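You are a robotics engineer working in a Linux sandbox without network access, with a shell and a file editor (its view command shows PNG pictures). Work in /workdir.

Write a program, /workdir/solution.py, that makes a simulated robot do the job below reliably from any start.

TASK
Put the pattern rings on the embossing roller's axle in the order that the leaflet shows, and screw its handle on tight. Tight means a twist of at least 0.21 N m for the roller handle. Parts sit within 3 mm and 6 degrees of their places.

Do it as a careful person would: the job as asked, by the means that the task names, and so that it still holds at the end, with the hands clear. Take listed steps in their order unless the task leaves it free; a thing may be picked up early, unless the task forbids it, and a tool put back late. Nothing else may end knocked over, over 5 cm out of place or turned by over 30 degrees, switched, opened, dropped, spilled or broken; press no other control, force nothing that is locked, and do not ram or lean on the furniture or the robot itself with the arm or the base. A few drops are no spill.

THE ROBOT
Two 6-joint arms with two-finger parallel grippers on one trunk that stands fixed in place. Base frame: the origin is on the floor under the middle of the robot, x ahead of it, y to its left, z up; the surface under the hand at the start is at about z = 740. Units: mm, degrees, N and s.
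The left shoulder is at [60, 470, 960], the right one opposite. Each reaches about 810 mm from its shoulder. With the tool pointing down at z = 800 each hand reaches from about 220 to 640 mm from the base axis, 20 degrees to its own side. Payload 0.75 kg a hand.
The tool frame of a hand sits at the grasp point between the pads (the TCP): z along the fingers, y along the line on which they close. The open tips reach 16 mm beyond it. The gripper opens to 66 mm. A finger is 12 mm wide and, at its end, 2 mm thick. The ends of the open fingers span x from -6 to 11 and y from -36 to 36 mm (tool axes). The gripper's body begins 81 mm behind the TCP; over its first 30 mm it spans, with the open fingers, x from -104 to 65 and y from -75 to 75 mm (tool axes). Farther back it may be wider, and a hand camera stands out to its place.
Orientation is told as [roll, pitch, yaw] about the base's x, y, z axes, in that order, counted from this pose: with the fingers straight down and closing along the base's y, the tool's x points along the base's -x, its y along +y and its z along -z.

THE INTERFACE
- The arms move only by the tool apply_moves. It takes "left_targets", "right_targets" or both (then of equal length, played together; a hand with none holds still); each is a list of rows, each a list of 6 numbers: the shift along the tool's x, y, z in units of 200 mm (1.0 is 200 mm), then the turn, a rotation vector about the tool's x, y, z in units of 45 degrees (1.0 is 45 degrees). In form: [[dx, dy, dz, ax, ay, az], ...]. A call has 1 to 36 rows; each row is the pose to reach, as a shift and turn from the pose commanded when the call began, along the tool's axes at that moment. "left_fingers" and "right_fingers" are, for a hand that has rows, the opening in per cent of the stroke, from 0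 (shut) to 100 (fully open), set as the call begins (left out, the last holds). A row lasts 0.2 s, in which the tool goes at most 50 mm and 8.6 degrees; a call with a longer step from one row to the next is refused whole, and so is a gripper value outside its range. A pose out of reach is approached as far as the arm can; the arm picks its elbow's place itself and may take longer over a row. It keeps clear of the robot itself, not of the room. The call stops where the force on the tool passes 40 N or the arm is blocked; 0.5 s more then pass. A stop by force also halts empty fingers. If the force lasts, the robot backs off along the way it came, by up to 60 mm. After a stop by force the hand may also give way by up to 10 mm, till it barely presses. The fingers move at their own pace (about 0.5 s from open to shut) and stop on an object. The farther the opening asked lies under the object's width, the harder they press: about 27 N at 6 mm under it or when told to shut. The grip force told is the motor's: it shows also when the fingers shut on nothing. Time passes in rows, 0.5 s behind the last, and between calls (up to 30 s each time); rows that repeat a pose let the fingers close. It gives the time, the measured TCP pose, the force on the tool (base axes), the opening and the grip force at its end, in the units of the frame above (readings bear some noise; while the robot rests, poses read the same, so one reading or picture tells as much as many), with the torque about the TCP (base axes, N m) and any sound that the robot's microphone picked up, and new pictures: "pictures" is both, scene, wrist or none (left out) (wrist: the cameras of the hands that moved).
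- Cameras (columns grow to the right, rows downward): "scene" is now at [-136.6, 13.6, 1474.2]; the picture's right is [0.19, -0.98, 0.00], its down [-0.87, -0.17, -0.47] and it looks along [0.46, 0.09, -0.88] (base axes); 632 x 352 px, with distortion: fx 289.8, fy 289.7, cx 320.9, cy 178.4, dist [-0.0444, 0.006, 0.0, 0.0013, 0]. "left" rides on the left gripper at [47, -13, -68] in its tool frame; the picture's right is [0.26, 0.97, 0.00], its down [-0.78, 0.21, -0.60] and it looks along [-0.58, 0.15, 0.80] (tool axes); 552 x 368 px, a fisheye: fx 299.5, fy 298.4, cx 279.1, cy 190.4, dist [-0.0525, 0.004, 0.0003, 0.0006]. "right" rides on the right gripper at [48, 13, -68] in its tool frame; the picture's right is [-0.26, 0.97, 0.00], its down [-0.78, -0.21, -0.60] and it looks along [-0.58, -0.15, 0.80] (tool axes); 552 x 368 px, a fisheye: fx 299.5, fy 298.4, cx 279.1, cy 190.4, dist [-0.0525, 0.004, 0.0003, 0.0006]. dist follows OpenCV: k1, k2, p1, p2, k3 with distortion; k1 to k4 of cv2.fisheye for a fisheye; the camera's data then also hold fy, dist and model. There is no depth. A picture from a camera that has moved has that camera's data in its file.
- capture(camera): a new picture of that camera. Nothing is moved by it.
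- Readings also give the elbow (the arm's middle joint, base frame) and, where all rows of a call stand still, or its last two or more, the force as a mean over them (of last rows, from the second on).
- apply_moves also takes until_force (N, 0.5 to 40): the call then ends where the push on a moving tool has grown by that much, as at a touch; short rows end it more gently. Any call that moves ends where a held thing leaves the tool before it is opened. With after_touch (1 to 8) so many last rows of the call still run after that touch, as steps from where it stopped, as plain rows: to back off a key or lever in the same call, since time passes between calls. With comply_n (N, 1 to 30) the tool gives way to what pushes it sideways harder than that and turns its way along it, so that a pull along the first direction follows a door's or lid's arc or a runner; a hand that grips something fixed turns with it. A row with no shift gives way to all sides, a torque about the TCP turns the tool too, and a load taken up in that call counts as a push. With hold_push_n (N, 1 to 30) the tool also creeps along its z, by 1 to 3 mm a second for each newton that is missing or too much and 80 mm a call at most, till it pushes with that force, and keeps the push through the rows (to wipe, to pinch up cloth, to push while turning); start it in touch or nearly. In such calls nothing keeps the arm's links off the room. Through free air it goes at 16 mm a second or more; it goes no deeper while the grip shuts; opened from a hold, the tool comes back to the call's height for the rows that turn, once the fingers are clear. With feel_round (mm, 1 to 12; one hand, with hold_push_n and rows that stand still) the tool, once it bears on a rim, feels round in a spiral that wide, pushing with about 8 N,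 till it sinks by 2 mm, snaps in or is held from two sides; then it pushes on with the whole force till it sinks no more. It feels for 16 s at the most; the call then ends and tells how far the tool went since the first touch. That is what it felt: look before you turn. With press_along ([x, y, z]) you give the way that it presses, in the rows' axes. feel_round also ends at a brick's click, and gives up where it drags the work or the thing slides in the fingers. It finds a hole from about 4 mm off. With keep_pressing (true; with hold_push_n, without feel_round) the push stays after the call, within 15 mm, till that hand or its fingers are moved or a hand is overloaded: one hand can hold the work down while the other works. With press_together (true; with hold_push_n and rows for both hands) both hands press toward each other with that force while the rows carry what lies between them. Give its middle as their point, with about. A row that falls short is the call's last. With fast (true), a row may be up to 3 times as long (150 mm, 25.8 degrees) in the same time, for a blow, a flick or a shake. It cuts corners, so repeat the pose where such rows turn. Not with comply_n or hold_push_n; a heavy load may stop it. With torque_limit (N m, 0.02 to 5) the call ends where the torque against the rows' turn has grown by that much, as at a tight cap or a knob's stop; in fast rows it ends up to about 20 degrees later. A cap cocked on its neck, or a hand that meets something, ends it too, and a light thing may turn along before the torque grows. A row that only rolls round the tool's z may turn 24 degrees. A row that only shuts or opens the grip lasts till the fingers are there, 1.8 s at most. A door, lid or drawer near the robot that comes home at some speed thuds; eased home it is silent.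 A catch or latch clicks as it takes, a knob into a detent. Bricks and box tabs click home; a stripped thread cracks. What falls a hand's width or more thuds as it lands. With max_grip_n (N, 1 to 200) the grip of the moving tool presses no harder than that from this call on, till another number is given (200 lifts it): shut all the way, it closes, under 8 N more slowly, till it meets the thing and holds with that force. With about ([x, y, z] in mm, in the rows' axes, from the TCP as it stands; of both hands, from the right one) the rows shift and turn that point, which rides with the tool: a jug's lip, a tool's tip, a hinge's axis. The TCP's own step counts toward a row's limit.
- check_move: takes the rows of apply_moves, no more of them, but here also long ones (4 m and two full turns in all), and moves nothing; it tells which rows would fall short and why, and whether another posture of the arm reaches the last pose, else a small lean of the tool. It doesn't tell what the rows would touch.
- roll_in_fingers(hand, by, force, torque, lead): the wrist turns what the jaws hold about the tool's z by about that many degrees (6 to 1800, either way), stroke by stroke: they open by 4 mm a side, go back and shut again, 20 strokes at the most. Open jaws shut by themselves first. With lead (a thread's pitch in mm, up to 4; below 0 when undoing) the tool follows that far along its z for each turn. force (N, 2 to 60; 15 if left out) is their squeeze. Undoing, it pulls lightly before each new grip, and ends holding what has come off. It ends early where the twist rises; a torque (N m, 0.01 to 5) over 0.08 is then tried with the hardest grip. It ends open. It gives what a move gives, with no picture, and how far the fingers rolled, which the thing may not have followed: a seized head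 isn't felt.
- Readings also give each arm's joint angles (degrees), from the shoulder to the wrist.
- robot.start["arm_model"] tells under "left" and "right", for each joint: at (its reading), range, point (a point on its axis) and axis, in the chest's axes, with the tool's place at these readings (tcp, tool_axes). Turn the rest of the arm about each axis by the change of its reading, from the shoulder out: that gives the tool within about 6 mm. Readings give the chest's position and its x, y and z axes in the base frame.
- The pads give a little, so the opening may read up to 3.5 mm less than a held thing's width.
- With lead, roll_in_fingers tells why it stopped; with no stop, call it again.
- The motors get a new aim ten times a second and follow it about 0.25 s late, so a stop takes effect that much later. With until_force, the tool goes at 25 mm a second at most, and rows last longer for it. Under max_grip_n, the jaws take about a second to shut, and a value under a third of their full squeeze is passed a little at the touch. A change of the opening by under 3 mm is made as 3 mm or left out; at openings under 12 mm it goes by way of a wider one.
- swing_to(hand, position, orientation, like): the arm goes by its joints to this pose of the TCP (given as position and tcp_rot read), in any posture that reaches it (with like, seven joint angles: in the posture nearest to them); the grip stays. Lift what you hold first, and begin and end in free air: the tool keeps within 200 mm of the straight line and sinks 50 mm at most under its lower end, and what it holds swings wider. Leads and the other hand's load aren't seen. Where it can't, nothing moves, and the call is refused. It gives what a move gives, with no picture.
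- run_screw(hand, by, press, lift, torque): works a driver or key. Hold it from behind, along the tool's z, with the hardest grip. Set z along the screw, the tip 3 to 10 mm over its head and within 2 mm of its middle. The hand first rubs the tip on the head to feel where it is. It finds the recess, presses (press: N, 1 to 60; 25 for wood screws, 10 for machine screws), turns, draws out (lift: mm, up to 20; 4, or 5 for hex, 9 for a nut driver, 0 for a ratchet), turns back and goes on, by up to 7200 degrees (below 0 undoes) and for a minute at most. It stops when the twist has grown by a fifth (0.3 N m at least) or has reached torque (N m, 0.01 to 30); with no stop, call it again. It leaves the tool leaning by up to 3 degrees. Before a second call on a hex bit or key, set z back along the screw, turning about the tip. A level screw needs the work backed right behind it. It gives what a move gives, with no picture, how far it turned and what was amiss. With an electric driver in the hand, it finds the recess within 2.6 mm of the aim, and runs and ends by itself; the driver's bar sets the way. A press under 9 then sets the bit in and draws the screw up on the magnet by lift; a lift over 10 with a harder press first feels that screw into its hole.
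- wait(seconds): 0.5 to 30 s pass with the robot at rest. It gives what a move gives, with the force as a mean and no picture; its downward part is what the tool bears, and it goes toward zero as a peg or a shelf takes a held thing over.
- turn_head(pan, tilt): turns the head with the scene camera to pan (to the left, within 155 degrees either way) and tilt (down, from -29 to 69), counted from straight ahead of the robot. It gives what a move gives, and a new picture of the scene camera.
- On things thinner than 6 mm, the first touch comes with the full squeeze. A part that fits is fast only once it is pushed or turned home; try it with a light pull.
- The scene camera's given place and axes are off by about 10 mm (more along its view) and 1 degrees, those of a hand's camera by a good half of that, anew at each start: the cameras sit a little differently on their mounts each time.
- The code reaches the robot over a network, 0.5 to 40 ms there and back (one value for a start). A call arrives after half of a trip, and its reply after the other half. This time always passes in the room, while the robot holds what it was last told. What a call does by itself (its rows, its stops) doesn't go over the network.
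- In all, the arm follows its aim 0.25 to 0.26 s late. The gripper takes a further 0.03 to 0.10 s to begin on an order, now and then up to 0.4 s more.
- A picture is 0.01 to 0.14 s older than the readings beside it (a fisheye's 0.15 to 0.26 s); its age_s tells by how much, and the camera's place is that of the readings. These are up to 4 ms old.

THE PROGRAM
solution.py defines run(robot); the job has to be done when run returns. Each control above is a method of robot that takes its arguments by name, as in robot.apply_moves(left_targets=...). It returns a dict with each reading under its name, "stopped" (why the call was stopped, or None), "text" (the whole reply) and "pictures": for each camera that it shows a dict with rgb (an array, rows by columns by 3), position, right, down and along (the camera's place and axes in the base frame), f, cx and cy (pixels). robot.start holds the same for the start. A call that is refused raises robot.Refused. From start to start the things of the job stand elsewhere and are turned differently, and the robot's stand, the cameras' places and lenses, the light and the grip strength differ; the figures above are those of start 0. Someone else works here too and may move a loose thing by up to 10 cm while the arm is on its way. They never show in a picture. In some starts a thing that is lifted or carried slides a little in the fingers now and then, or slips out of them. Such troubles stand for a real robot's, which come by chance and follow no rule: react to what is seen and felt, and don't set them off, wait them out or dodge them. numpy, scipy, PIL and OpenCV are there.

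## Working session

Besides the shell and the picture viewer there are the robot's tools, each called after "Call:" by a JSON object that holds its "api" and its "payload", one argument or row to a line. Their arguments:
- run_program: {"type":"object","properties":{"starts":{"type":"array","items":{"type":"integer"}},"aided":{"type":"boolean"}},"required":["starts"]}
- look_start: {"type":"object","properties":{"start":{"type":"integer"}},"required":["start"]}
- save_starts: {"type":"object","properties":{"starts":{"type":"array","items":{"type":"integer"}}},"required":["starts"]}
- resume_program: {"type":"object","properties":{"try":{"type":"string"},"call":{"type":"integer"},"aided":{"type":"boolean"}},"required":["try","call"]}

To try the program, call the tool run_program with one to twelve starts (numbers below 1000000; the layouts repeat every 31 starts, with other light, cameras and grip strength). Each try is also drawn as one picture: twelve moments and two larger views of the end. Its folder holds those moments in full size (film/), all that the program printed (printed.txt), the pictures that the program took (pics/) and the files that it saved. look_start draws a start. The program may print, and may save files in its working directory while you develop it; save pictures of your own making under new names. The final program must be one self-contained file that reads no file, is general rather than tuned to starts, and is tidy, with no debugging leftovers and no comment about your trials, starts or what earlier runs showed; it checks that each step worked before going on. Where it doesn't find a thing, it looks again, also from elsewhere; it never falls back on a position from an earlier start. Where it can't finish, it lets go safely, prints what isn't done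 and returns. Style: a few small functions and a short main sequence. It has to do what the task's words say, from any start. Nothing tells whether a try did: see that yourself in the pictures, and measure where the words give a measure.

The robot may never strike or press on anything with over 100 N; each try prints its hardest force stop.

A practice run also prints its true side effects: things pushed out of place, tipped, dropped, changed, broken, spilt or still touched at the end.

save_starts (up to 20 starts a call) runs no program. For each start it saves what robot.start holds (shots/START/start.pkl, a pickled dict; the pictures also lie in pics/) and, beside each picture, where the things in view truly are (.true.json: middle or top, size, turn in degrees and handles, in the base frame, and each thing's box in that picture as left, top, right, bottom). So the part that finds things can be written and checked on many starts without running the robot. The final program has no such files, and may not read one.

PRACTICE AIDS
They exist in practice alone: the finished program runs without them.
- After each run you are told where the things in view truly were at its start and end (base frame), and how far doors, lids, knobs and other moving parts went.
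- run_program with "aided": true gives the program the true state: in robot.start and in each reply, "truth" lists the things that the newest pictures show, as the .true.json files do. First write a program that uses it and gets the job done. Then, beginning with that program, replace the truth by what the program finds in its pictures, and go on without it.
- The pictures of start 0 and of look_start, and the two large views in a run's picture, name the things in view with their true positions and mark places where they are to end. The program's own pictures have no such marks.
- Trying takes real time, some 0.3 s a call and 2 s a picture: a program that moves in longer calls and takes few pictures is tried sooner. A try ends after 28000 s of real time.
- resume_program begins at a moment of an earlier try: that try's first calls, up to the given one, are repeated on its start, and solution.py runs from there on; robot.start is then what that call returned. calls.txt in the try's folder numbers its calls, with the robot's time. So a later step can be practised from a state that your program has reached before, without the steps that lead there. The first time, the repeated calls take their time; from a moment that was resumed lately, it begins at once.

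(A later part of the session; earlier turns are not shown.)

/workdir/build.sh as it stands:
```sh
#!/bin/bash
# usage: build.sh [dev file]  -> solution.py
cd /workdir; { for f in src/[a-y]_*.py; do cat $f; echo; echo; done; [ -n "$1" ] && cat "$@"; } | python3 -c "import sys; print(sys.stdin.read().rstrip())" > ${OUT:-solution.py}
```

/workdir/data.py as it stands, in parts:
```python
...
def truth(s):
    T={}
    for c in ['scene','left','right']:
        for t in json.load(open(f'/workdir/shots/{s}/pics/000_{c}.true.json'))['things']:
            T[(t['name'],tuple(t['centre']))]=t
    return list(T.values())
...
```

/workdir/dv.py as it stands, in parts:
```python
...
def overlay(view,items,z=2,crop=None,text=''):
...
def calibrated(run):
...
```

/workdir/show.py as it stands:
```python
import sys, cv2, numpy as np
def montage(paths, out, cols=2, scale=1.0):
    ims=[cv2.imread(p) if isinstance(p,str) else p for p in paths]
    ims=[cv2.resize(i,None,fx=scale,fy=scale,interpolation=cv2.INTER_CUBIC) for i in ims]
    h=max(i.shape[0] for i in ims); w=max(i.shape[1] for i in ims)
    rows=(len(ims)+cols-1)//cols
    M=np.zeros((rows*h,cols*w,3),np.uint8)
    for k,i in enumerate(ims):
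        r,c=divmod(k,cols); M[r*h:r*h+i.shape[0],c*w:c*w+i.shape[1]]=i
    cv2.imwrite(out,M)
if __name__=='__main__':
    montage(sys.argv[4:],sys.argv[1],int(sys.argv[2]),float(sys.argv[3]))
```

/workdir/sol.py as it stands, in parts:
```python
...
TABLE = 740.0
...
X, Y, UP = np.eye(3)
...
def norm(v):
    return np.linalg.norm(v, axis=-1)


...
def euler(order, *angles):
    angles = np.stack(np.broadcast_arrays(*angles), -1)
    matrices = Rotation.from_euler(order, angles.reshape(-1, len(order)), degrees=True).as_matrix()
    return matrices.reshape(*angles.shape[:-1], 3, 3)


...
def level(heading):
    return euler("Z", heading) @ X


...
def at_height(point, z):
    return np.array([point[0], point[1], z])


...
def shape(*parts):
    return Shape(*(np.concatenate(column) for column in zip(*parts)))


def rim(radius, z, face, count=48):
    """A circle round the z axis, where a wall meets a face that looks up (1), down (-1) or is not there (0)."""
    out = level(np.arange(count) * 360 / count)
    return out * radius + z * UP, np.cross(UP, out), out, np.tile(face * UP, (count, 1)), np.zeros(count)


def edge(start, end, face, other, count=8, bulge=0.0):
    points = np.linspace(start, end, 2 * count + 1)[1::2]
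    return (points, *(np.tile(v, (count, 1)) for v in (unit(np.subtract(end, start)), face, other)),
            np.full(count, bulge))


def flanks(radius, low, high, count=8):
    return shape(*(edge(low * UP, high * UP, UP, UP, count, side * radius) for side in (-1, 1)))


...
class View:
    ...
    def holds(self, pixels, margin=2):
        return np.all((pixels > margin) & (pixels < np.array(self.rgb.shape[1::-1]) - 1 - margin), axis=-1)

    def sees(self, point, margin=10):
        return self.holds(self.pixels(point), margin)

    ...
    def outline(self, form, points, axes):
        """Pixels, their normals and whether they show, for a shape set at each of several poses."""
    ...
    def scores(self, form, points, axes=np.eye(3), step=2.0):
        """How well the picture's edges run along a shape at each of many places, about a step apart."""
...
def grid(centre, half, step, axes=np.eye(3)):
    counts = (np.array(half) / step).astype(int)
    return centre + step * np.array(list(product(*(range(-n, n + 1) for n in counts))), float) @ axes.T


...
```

```bash
cd /workdir && cat spy.py e5.py dv.py data.py t6.py
```

```text
import pickle, time, traceback
np.set_printoptions(precision=2, suppress=True, linewidth=200, legacy='1.25')
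LOG = []
NOTES = []
class Spy:
    def __init__(s, robot):
        s.robot, s.start, s.Refused = robot, robot.start, robot.Refused
        LOG.append(robot.start)
    def __getattr__(s, name):
        def call(**kw):
            r = getattr(s.robot, name)(**kw)
            r = dict(r); r['call'] = (name, kw); LOG.append(r)
            return r
        return call
def dump():
    pickle.dump(LOG, open('log.pkl', 'wb')); pickle.dump(NOTES, open('notes.pkl', 'wb'))
def spied(f):
    def run(robot):
        try: f(Spy(robot))
        except Exception: print(traceback.format_exc()[-900:])
        dump()
    return run
SURVEY = [((260, -350, 1030), (130, -15, -30)), ((220, -90, 1030), (80, -10, -15)), ((260, -30, 1030), (-55, -10, 5)),
          ((340, 10, 1040), (-20, 25, 10)), ((460, -200, 1030), (-5, -25, 20)), ((400, -320, 1060), (70, 25, 20))]
def park(arm):
    arm.move(np.array([300, -400 * arm.sign, 1050.]), leaning(16 * arm.sign, 0), **arm.fingers(66))
def survey(robot):
    arms = [Arm(robot, 'left'), Arm(robot, 'right')]
    for arm in arms:
        park(arm); arm.swing(*arm.tool())
    p = robot.turn_head(pan=0, tilt=52)['pictures']['scene']; scene = View(p, *given_pose(p)); views = []
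    for arm in arms:
        for point, (h, l, r) in SURVEY:
            arm.move(np.multiply(point, (1., arm.sign, 1)), leaning(h * arm.sign, l, r * arm.sign)); views.append(arm.look())
        park(arm)
    rings, S = map_rings(arms, scene, views)
    return arms, scene, views, rings, S
@spied
def run(robot):
    arms, scene, views, rings, S = survey(robot)
    print(len(rings), len(S), [a.errors[8:14] for a in arms])
    form = shape(flanks(6, -125, -10, 10)); places = grid(np.array([480, 0, 942.]), (200, 300, 0), 2.5)
    sc = sum(v.scores(form, places - 70 * UP, step=2.5) * 0 + v.scores(shape(flanks(6, -55, 60, 10)), places - 70 * UP, step=2.5) for v in views)
    ax = places[sc.argmax()]; T = {t['name']: t for t in robot.start['truth']}
    print('axle', ax, sc.max(), T['roller axle']['centre'])
    if norm(ax[:2] - T['roller axle']['centre'][:2]) > 30: return
    arm = min(arms, key=lambda a: norm(a.shoulder - ax)); h0 = bearing(ax - arm.shoulder)
    def go(p, R, tol=.3):
        n = len(LOG); arm.move(p, R, within=tol); NOTES.append(('go', n, len(LOG), p, R, arm.errors.copy(), arm.play.copy(), arm.sag.copy()))
    arm.move(at_height(ax - 120 * level(h0), 1020), leaning(h0, 35))
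    for dh, lean, back, z in ((0, 35, 60, 990), (0, 35, 0, 990), (0, 35, 30, 975), (-35, 35, 30, 975), (35, 35, 30, 975), (35, 45, 40, 960), (0, 45, 40, 960), (0, 45, 40, 900), (0, 40, 50, 850), (0, 35, 50, 980)):
        p, R = at_height(ax - back * level(h0 + dh), z), leaning(h0 + dh, lean)
        if arm.reaches(p, R): go(p, R); arm.look()
    p0, R = at_height(ax - 70 * level(h0), 960), leaning(h0, 35); go(p0, R)
    for d in ((1, 0, 0), (0, 1, 0), (0, 0, -2), (-2, 1, 0), (0, 0, 3), (3, -3, 0), (0, 0, -20), (0, 0, -20), (0, 0, -40), (0, 0, -40), (0, 0, 100), (0, 0, -100), (0, 0, 130)):
        p0 = p0 + d; go(p0, R)
    arm.move(at_height(p0, 1020)); park(arm)
    c = np.array(T['roller handle']['centre']); arm = min(arms, key=lambda a: norm(a.shoulder - c)); h0 = bearing(c - arm.shoulder)
    if norm(c[:2] - ax[:2]) > 170:
        arm.move(at_height(c - 40 * level(h0), 950), leaning(h0, 20))
        for dh, lean, z in ((0, 25, 800), (40, 20, 800), (-40, 20, 800), (0, 0, 800)):
            p, R = at_height(c - 20 * level(h0 + dh), z), leaning(h0 + dh, lean)
            if arm.reaches(p, R): go(p, R, 1); arm.look()
        arm.move(at_height(c - 40 * level(h0), 950), leaning(h0, 20))
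from sol import *
from lg import load,wrist,bgr,montage
import data,time,sys,pickle
np.set_printoptions(precision=2,suppress=True,linewidth=200,legacy='1.25')
NAME={'guide':'grey','spacer':'black','fluted':'yellow','ribbed':'pink','beaded':'blue','quilted':'green'}
def true_rings(T): return [(k:=NAME[t['name'].split()[0]],np.r_[t['centre'][:2],TABLE+RINGS[k][1]]) for t in T if t['name'].endswith(' ring')]
def overlay(view,items,z=2,crop=None,text=''):
    im=cv2.resize(view.picture['rgb'][...,::-1],None,fx=z,fy=z,interpolation=cv2.INTER_CUBIC)
    for form,p,a in items:
        px,n,sh=view.outline(form,p[None],a)
        for u in px[0][sh[0]]: cv2.circle(im,tuple(((u+.5)*z).astype(int)),1,(0,0,255),-1)
    if crop is not None:
        c,w,h=crop; u=(view.pixels(c)*z).astype(int) if len(c)==3 else (np.array(c)*z).astype(int); B=1500
        im=cv2.copyMakeBorder(im,B,B,B,B,0)[u[1]+B-h:u[1]+B+h,u[0]+B-w:u[0]+B+w].copy()
    cv2.putText(im,text,(3,15),0,.45,(0,0,255),1)
    return im
class Fake:
    def __init__(s,start): s.start=start
def replay(run,sides=None,pick=None):
    L=load(run); rb=Fake(L[0]); arms={c:Arm(rb,c) for c in('left','right')}; views=[]
    for i,r,c,p in wrist(L):
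        if i==0 or (pick is not None and i not in pick): continue
        a=arms[c]; a.read(r)
        if a.mount is None:
            place,axes=given_pose(p); a.mount=(place-a.told[0])@a.told[1],a.told[1].T@axes
        v=View(p,*a.camera(),a); v.i=i; v.reply=r; views.append(v)
    sc=[r['pictures']['scene'] for r in L[1:] if 'scene' in (r.get('pictures') or {})][0]
    return L,[a for a in arms.values() if a.mount is not None],View(sc,*given_pose(sc)),views
def align(rings,T):
    """rigid 2-D map from truth to the program's frame"""
    R=true_rings(T); A=[];B=[]
    for r in rings:
        k,t=min(R,key=lambda x:norm(x[1]-r.point)+1000*(x[0]!=r.kind))
        if norm(t-r.point)<45: A.append(t);B.append(r.point)
    A,B=np.array(A),np.array(B); ca,cb=A.mean(0),B.mean(0); h=np.angle(np.sum(((B-cb)[:,:2]@[1,1j])*np.conj((A-ca)[:,:2]@[1,1j])),deg=True); Rz=euler('Z',h)
    f=lambda p:(np.array(p,float)-ca)@Rz.T+cb
    return f,h,norm(f(A)-B)
import os
def calibrated(run):
    L,arms,sc,views=replay(run); fn=f'v/cal2_{run}.pkl'
    if not os.path.exists(fn):
        rings,S=map_rings(arms,sc,views); pickle.dump(([a.errors for a in arms],[(r.kind,r.point) for r in rings]),open(fn,'wb'))
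    E,R=pickle.load(open(fn,'rb')); rings=[Thing(*r) for r in R]
    for a,e in zip(arms,E): a.errors=e
    for v in views: v.place,v.axes=v.arm.camera(v.joints)
    f,h,e=align(rings,L[0]['truth']); T={t['name']:t for t in L[0]['truth']}
    return L,arms,sc,views,rings,f,h,T
def commands(L,side):
    """tracked command (joints) and reading per call of this arm"""
    arm=Arm(Fake(L[0]),side); cp=None; out=[]
    for i,r in enumerate(L[1:],1):
        name,kw=r['call']
        if name=='swing_to' and kw['hand']==side: cp,cR=np.array(kw['position']),euler('xyz',*kw['orientation'])@DOWNWARD
        elif name=='apply_moves' and side+'_targets' in kw and cp is not None:
            t=np.array(kw[side+'_targets'][-1]); cp=cp+cR@t[:3]*200; cR=cR@spin(t[3:]*45)
        else: continue
        arm.read(r)
        if r['stopped']: cp,cR=arm.told
        out.append((i,arm.inverse(cp,cR),arm.joints.copy(),r))
    return out
import json,pickle,numpy as np
def truth(s):
    T={}
    for c in ['scene','left','right']:
        for t in json.load(open(f'/workdir/shots/{s}/pics/000_{c}.true.json'))['things']:
            T[(t['name'],tuple(t['centre']))]=t
    return list(T.values())
def start(s): return pickle.load(open(f'/workdir/shots/{s}/start.pkl','rb'))
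from dv import *
def handle_shape(w=12.5,r=14,a=-27,b=9,c=27):
    parts=[rim(r,c,1,24),rim(r,b,-1,24),flanks(r,b,c,6),rim(4,c,1,8)]
    for k in range(4):
        n,m=level(90*k),level(90*k+90)
        parts+=[edge((n+m)*w+a*UP,(n+m)*w+b*UP,n,m,8),edge((n+m)*w+a*UP,(n-m)*w+a*UP,n,-UP,6)]
    return shape(*parts)
ims=[];ims2=[]
AX=shape(flanks(6,-140,-15,30),flanks(4,-12,0,6),rim(4,0,1,12),rim(14,-140,1,24))
for run in ('008_start19','008_start14','007_start5','007_start6','007_start13'):
    L,arms,sc,views,rings,f,h,T=calibrated(run)
    t=T['roller handle']; c=f(t['centre']); print(run,t['yaw'],h,c,[a.errors[8:11] for a in arms])
    vs=sorted([v for v in views if v.sees(c,25)],key=lambda v:norm(v.place-c))
    for v in vs[:2]:
        ims.append(overlay(v,[(handle_shape(),c,euler('ZY',t['yaw']+h,92))],4,(c,190,190),'%.0f'%norm(v.place-c)))
    c=at_height(f(T['roller axle']['centre']),TIP)
    vs=sorted([v for v in views if v.sees(c,5)],key=lambda v:norm(v.place-c))
    if run[2]=='7':
      for v in vs[:2]: ims2.append(overlay(v,[(AX,c,np.eye(3))],4,(c-UP*12,190,300),'%.0f'%norm(v.place-c)))
montage(ims,'v/a.png',5,1); montage(ims2,'v/b.png',5,1)
```

View /workdir/start0/pics/000_scene.png

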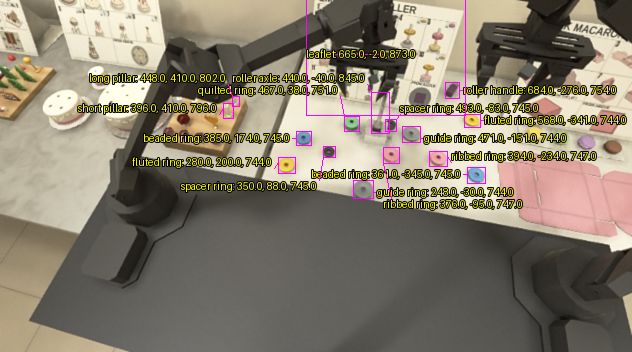

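```bash
cd /workdir && python3 -c "
import data
for t in data.truth(0): print({k:v for k,v in t.items() if k!='box'})
" | cut -c1-400; cat lg.py; cat e6.py; ls runs runs/009_start6 runs/009_start6/film
```

```text
{'name': 'guide ring', 'centre': [248.0, -30.0, 744.0], 'size': [56.0, 56.0, 9.0], 'yaw': 56.0, 'tilt': 0, 'foot_top_z': [740.0, 749.0]}
{'name': 'spacer ring', 'centre': [493.0, -83.0, 745.0], 'size': [36.0, 36.0, 10.0], 'yaw': -19.0, 'tilt': 0, 'foot_top_z': [740.0, 750.0]}
{'name': 'fluted ring', 'centre': [280.0, 200.0, 744.0], 'size': [50.0, 50.0, 9.0], 'yaw': 54.0, 'tilt': 0, 'foot_top_z': [740.0, 749.0]}
{'name': 'ribbed ring', 'centre': [394.0, -234.0, 747.0], 'size': [48.0, 48.0, 15.0], 'yaw': -13.0, 'tilt': 0, 'foot_top_z': [740.0, 755.0]}
{'name': 'beaded ring', 'centre': [385.0, 174.0, 745.0], 'size': [50.0, 50.0, 10.0], 'yaw': -168.0, 'tilt': 0, 'foot_top_z': [740.0, 750.0]}
{'name': 'quilted ring', 'centre': [467.0, 38.0, 751.0], 'size': [48.0, 48.0, 22.0], 'yaw': -54.0, 'tilt': 0, 'foot_top_z': [740.0, 762.0]}
{'name': 'beaded ring', 'centre': [361.0, -345.0, 745.0], 'size': [50.0, 50.0, 10.0], 'yaw': -17.0, 'tilt': 0, 'foot_top_z': [740.0, 750.0]}
{'name': 'ribbed ring', 'centre': [376.0, -95.0, 747.0], 'size': [48.0, 48.0, 15.0], 'yaw': 56.0, 'tilt': 0, 'foot_top_z': [740.0, 755.0]}
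{'name': 'fluted ring', 'centre': [568.0, -341.0, 744.0], 'size': [50.0, 50.0, 9.0], 'yaw': -38.0, 'tilt': 0, 'foot_top_z': [740.0, 749.0]}
{'name': 'spacer ring', 'centre': [350.0, 88.0, 745.0], 'size': [36.0, 36.0, 10.0], 'yaw': 90.0, 'tilt': 0, 'foot_top_z': [740.0, 750.0]}
{'name': 'guide ring', 'centre': [471.0, -151.0, 744.0], 'size': [56.0, 56.0, 9.0], 'yaw': -90.0, 'tilt': 0, 'foot_top_z': [740.0, 749.0]}
{'name': 'roller handle', 'centre': [684.0, -276.0, 754.0], 'size': [28.0, 28.0, 54.0], 'yaw': 156.0, 'tilt': 92, 'foot_top_z': [739.0, 768.0]}
{'name': 'roller axle', 'centre': [440.0, -40.0, 845.0], 'size': [28.0, 28.0, 194.0], 'yaw': -90.0, 'tilt': 0, 'foot_top_z': [748.0, 942.0]}
{'name': 'leaflet', 'centre': [665.0, -2.0, 873.0], 'size': [420.0, 193.0, 265.0], 'yaw': -91.0, 'tilt': 0, 'foot_top_z': [740.0, 1005.0]}
{'name': 'short pillar', 'centre': [396.0, 410.0, 796.0], 'size': [17.0, 17.0, 77.0], 'yaw': -90.0, 'tilt': 0, 'foot_top_z': [758.0, 835.0]}
{'name': 'long pillar', 'centre': [448.0, 410.0, 802.0], 'size': [20.0, 20.0, 105.0], 'yaw': -90.0, 'tilt': 0, 'foot_top_z': [750.0, 855.0]}
import pickle,numpy as np,cv2
from show import montage
def load(run): return pickle.load(open(f'/workdir/runs/{run}/log.pkl','rb'))
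def wrist(L):
    for i,r in enumerate(L):
        for c,p in (r.get('pictures') or {}).items():
            if c!='scene': yield i,r,c,p
def bgr(p): return p['rgb'][...,::-1].copy()
@spied
def run(robot):
    arm = Arm(robot, 'right'); p = np.array([380, -300, 950.]); R = leaning(28, 35)
    arm.move(np.array([300, -400, 1050.]), leaning(16, 0)); arm.swing(p, R)
    def rel(d, n=1, hold=0):
        d = np.array(d, float); rows = [list(np.r_[R.T @ d * (k + 1) / n / 200, 0, 0, 0]) for k in range(n)]
        robot.apply_moves(right_targets=rows + rows[-1:] * hold)
    for k in range(10): rel([0.02 * (-1) ** k, 0, 0])
    for k in range(8): rel([0, 0, 0])
    for k in range(14): rel([0, 0, -2])
    for k in range(14): rel([-.47, .88, 0])
    for k in range(12): rel([0, 0, 30 * (-1) ** k], 2)
    for k in range(12): rel([0, 0, 30 * (-1) ** k], 8, 3)
    for k in range(3): robot.wait(seconds=3)
runs:
002_start1
004_start1
005_start10
006_start12
006_start13
006_start16
006_start29
006_start5
006_start6
007_start12
007_start13
007_start16
007_start5
007_start6
008_start14
008_start19
008_start26
009_start26
009_start6
010_start26

runs/009_start6:
calls.txt
film
film.png
log.pkl
notes.pkl
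pics
printed.txt
solution.py

runs/009_start6/film:
00_0s.png
01_13s.png
02_31s.png
03_57s.png
04_69s.png
05_105s.png
06_121s.png
07_142s.png
08_158s.png
09_186s.png
10_206s.png
11_239s.png
```

```bash
cd /workdir && OUT=sol.py ./build.sh && cat > t11.py <<'E'
from dv import *
def handle_shape(w=12.5,r=14,a=-27,b=7,c=27):
    parts=[rim(r,c,1,24),rim(r,b,-1,24),flanks(r,b,c,6),rim(4,c,1,8)]
    for k in range(4):
        n,m=level(90*k),level(90*k+90)
        parts+=[edge((n+m)*w+a*UP,(n+m)*w+b*UP,n,m,8),edge((n+m)*w+a*UP,(n-m)*w+a*UP,n,-UP,6)]
    return shape(*parts)
ims=[]
for run in ('009_start6','009_start26','008_start19','008_start14'):
    L,arms,sc,views,rings,f,h,T=calibrated(run)
    t=T['roller handle']; c=f(t['centre']); print(run,t['yaw'],h,c)
    vs=sorted([v for v in views if v.sees(c,25)],key=lambda v:norm(v.place-c))
    for v in vs[:4 if run[2]=='9' else 2]:
        z=norm(v.place-c)/55
        ims.append(overlay(v,[(handle_shape(),c,euler('ZY',t['yaw']+h+180,88))],z,(c,190,190),'%.0f'%norm(v.place-c)))
montage(ims,'v/a.png',4,1)
E
python3 t11.py
```

```text
009_start6 17.0 0.04436001223224015 [ 379.98 -225.07  754.  ]
009_start26 -128.0 -0.10690139314533464 [ 430.73 -201.41  754.  ]
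008_start19 88.0 0.7429860495151522 [416.13 -72.15 754.  ]
008_start14 65.0 -1.11449783864207 [ 668.83 -167.53  754.  ]
```

View /workdir/v/a.png

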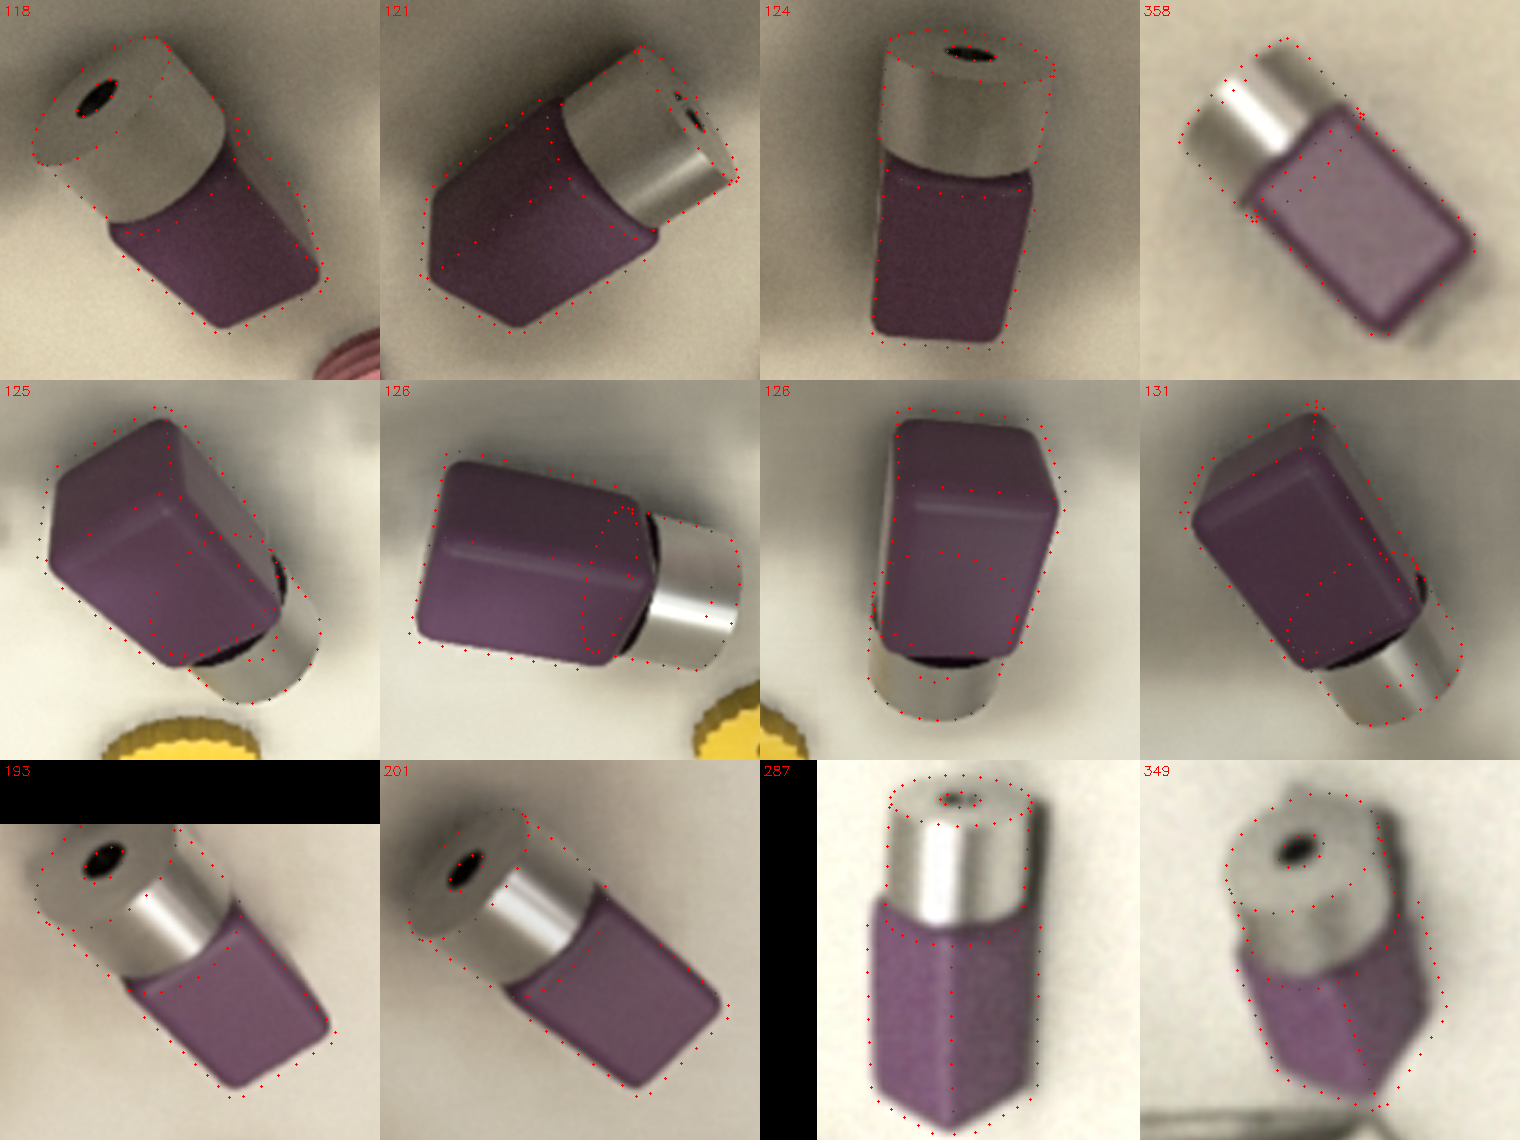

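```bash
cd /workdir && cat > t12.py <<'E'
from dv import *
def leaf(w=210,run=134,h=265):
    c=[np.array(p,float) for p in ((0,-w,0),(0,w,0),(run,w,h),(run,-w,h))]
    return shape(*(edge(c[k],c[(k+1)%4],-X,UP,30) for k in range(4)))
ims=[]
for run in ('009_start6','008_start14'):
    L,arms,sc,views,rings,f,h,T=calibrated(run)
    t=T['leaflet']; c=f(t['centre']); print(run,t['yaw'],h,c)
    A=euler('Z',t['yaw']+90+h); p=at_height(c,TABLE)-A@X*96.5
    vs=sorted(views,key=lambda v:-v.holds(v.outline(leaf(),p[None],A)[0][0]).sum())
    for v in vs[:3]:
        ims.append(overlay(v,[(leaf(),p,A)],1.2))
montage(ims,'v/a.png',3,1)
E
python3 t12.py
```

```text
Traceback (most recent call last):
  File "/workdir/t12.py", line 8, in <module>
    t=T['leaflet']; c=f(t['centre']); print(run,t['yaw'],h,c)
      ~^^^^^^^^^^^
KeyError: 'leaflet'
```

View /workdir/v/a.png

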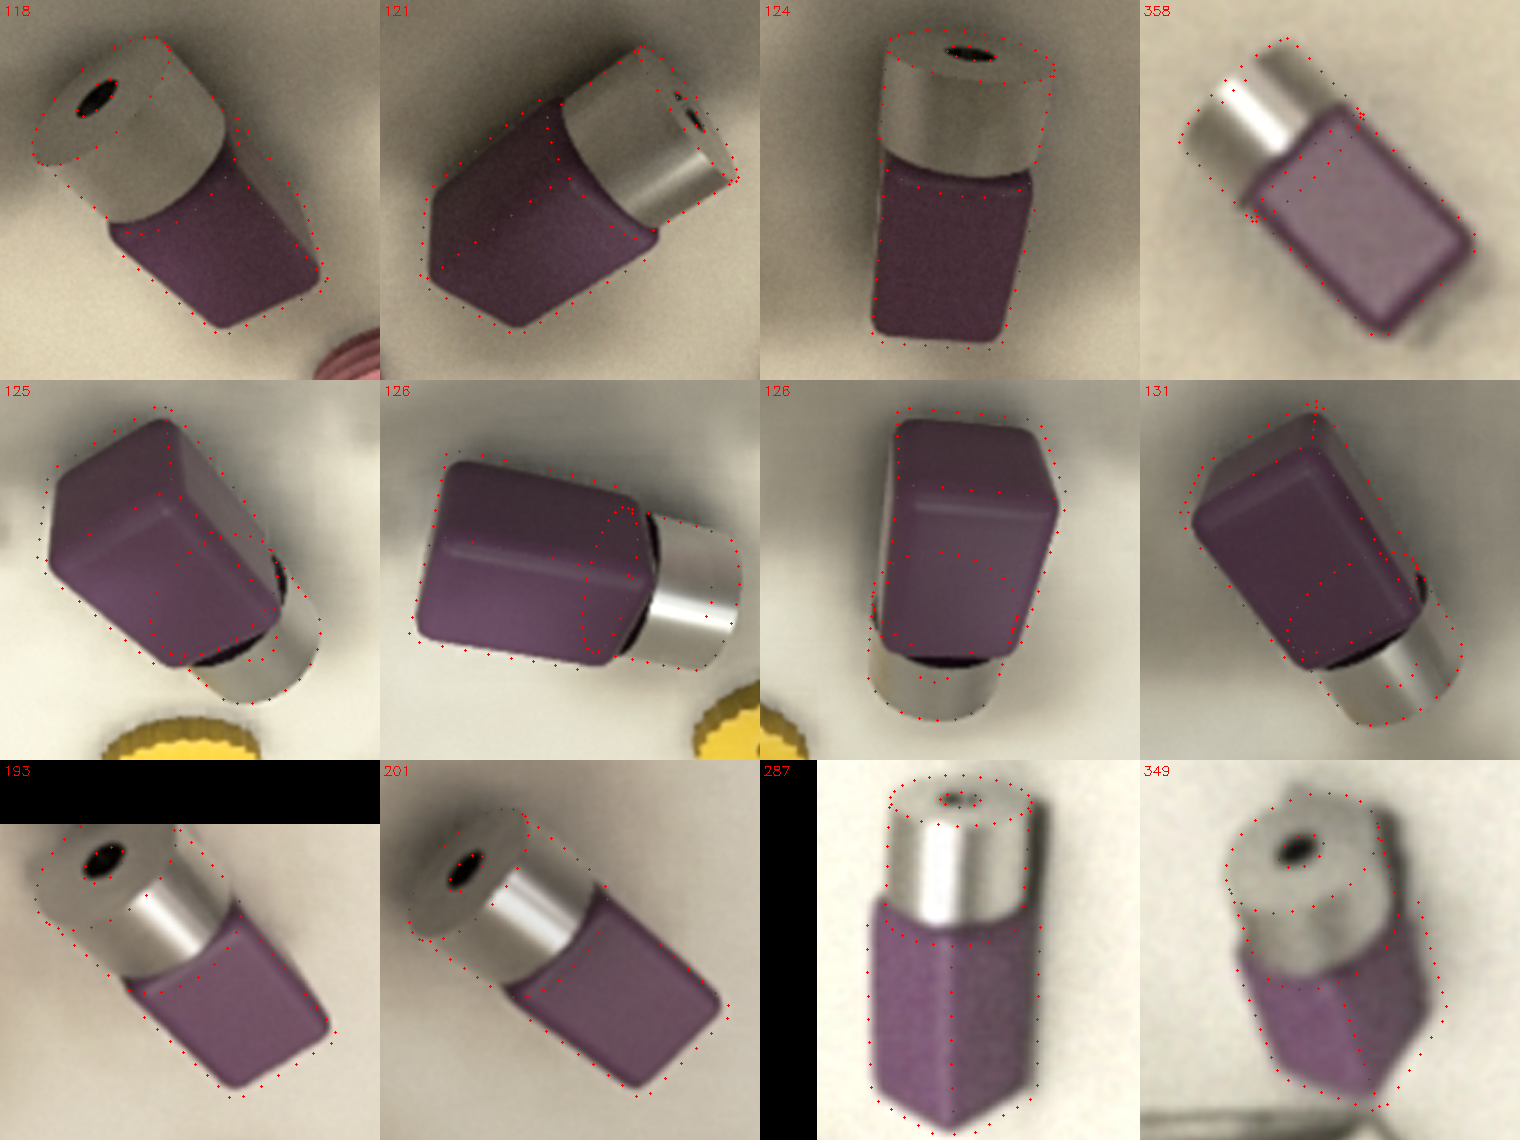

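```bash
cd /workdir && sed -i "s/t=T\['leaflet'\]/t=[t for r in L for t in r.get('truth') or [] if t['name']=='leaflet'][0]/" t12.py && python3 t12.py
```

```text
Traceback (most recent call last):
  File "/workdir/t12.py", line 8, in <module>
    t=[t for r in L for t in r.get('truth') or [] if t['name']=='leaflet'][0]; c=f(t['centre']); print(run,t['yaw'],h,c)
      ~~~~~~~~~~~~~~~~~~~~~~~~~~~~~~~~~~~~~~~~~~~~~~~~~~~~~~~~~~~~~~~~~~~~^^^
IndexError: list index out of range
```

View /workdir/v/a.png

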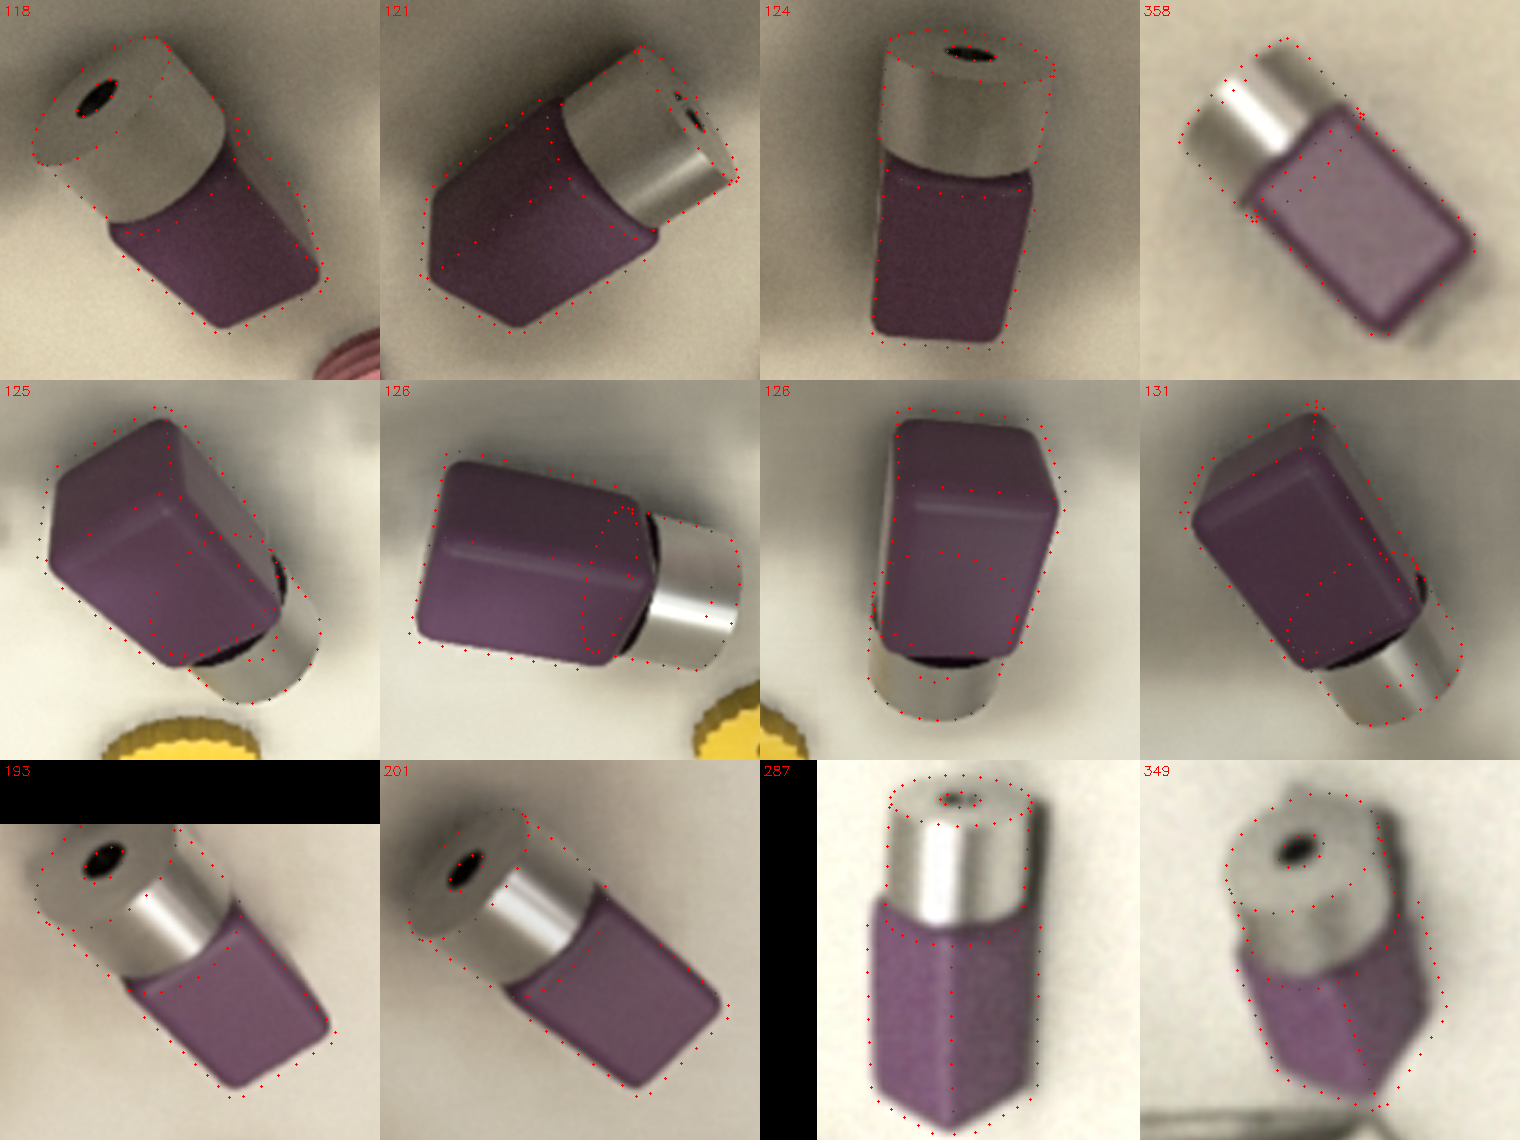

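```bash
cd /workdir && python3 - <<'E'
import data
for s in range(31):
    T={t['name']:t for t in data.truth(s)}
    a=T['roller axle']['centre']; l=T.get('leaflet'); h=T.get('roller handle')
    print(s,a[:2], l and [l['centre'][0]-a[0],l['centre'][1]-a[1],l['yaw'],l['size']], h and (h['centre'][:2],h['yaw']), [n for n in T if 'ring' not in n and 'roller' not in n and n!='leaflet'])
E
```

```text
0 [440.0, -40.0] [225.0, 38.0, -91.0, [420.0, 193.0, 265.0]] ([684.0, -276.0], 156.0) ['short pillar', 'long pillar']
1 [490.0, 10.0] None ([445.0, -249.0], 165.0) ['pink macaron box inner wall', 'pink macaron box wall top', 'pink macaron box right front ear']
2 [540.0, 60.0] None ([377.0, -175.0], -10.0) ['pink macaron box inner wall', 'pink macaron box wall top', 'pink macaron box right front ear']
3 [490.0, 10.0] None ([531.0, -121.0], -32.0) ['sugar rose', 'short pillar', 'heart topper']
4 [490.0, -90.0] None ([577.0, -231.0], -49.0) ['pink macaron box inner wall', 'pink macaron box wall top', 'pink macaron box right front ear']
5 [440.0, 60.0] None ([450.0, -270.0], -60.0) ['pink macaron box inner wall', 'pink macaron box wall top', 'pink macaron box front wall']
6 [440.0, -40.0] None ([386.0, -226.0], 17.0) ['pink macaron box inner wall', 'short pillar', 'sugar rose']
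7 [490.0, -40.0] None ([531.0, 67.0], 165.0) ['pink macaron box inner wall', 'pink macaron box wall top', 'pink macaron box front wall']
8 [540.0, 10.0] None ([471.0, -84.0], 180.0) ['sugar rose', 'heart topper', 'pink macaron box inner wall']
9 [490.0, -40.0] None ([457.0, 42.0], 37.0) ['sugar rose', 'short pillar', 'heart topper']
10 [440.0, 10.0] None ([321.0, -219.0], 93.0) ['sugar rose', 'short pillar', 'heart topper']
11 [540.0, 10.0] None ([520.0, 140.0], 79.0) ['pink macaron box inner wall']
12 [490.0, 10.0] None ([649.0, -219.0], -170.0) ['sugar rose', 'pink macaron box inner wall', 'short pillar']
13 [540.0, 60.0] None ([477.0, 188.0], 169.0) ['pink macaron box inner wall', 'sugar rose', 'pink macaron box right front ear']
14 [540.0, 110.0] None ([655.0, -156.0], 65.0) ['pink macaron box inner wall', 'pink macaron box wall top', 'pink macaron box right front ear']
15 [440.0, 60.0] [255.0, 6.0, -89.0, [420.0, 193.0, 265.0]] ([457.0, -219.0], -39.0) ['pink macaron box inner wall', 'pink macaron box wall top']
16 [490.0, -40.0] [251.0, 10.0, -91.0, [420.0, 193.0, 265.0]] ([382.0, -23.0], -38.0) ['sugar rose', 'short pillar']
17 [490.0, -90.0] None ([551.0, -41.0], 135.0) ['sugar rose', 'short pillar', 'heart topper']
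18 [440.0, 60.0] None ([371.0, -106.0], 103.0) ['short pillar', 'long pillar', 'sugar rose']
19 [540.0, 10.0] None ([411.0, -79.0], 88.0) ['sugar rose', 'heart topper', 'short pillar']
20 [540.0, 60.0] None ([495.0, -57.0], 8.0) ['pink macaron box inner wall', 'pink macaron box right front ear', 'pink macaron box wall top']
21 [440.0, 10.0] None ([389.0, 75.0], -123.0) ['pink macaron box inner wall', 'pink macaron box wall top', 'pink macaron box front wall']
22 [440.0, 60.0] None ([315.0, -223.0], -107.0) ['pink macaron box inner wall', 'pink macaron box wall top', 'pink macaron box front wall']
23 [440.0, 10.0] [227.0, -45.0, -89.0, [420.0, 193.0, 265.0]] ([456.0, -283.0], -22.0) ['sugar rose', 'short pillar']
24 [440.0, -40.0] None ([545.0, -208.0], 175.0) ['pink macaron box inner wall', 'pink macaron box wall top', 'pink macaron box front wall']
25 [440.0, 10.0] [244.0, -9.0, -90.0, [420.0, 193.0, 265.0]] ([529.0, -172.0], -58.0) ['short pillar', 'sugar rose']
26 [540.0, -40.0] None ([431.0, -201.0], -128.0) ['pink macaron box inner wall', 'sugar rose', 'pink macaron box right front ear']
27 [440.0, -40.0] [260.0, 42.0, -90.0, [420.0, 193.0, 265.0]] ([528.0, -60.0], 50.0) ['pink macaron box inner wall', 'pink macaron box wall top']
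28 [440.0, 10.0] [251.0, 27.0, -90.0, [420.0, 193.0, 265.0]] ([407.0, -208.0], 113.0) ['pink macaron box inner wall']
29 [440.0, -40.0] [256.0, -7.0, -90.0, [420.0, 193.0, 265.0]] ([524.0, -307.0], 19.0) ['pink macaron box inner wall', 'pink macaron box wall top']
30 [490.0, 10.0] None ([478.0, -116.0], 59.0) ['pink macaron box inner wall', 'pink macaron box wall top', 'pink macaron box right front ear']
```

```bash
cd /workdir && cat > t12.py <<'E'
from dv import *
def leaf(w=210,run=134,h=265):
    c=[np.array(p,float) for p in ((0,-w,0),(0,w,0),(run,w,h),(run,-w,h))]
    return shape(*(edge(c[k],c[(k+1)%4],-X,UP,30) for k in range(4)))
ims=[]
for run in ('007_start16','009_start6','008_start14'):
    L,arms,sc,views,rings,f,h,T=calibrated(run)
    a=f(T['roller axle']['centre']); A=euler('Z',h)
    P=grid(at_height(a,TABLE)+(150,0,0),(50,80,0),2.5); t0=time.time()
    vs=views[:12]
    S=sum(v.scores(leaf(),P,A,2.5) for v in vs); p=P[S.argmax()]; print(run,p-a,S.max(),np.median(S),time.time()-t0, (f(T['leaflet']['centre'])-p) if 'leaflet' in T else '')
    vs=sorted(views,key=lambda v:-v.holds(v.outline(leaf(),p[None],A)[0][0]).sum())
    for v in vs[:3]:
        ims.append(overlay(v,[(leaf(),p,A)],1))
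montage(ims,'v/a.png',3,1)
E
python3 t12.py
```

```text
007_start16 [ 147.5  -25.  -105. ] 2.1512528976163816 0.6588674907789277 1.1010346412658691 [103.66  29.54 133.  ]
009_start6 [ 167.5   12.5 -105. ] 4.009076227923708 0.6442316639407958 1.0503954887390137 
008_start14 [ 155.   -5. -105.] 4.600188396312015 0.8610065314497346 1.0005249977111816 
```

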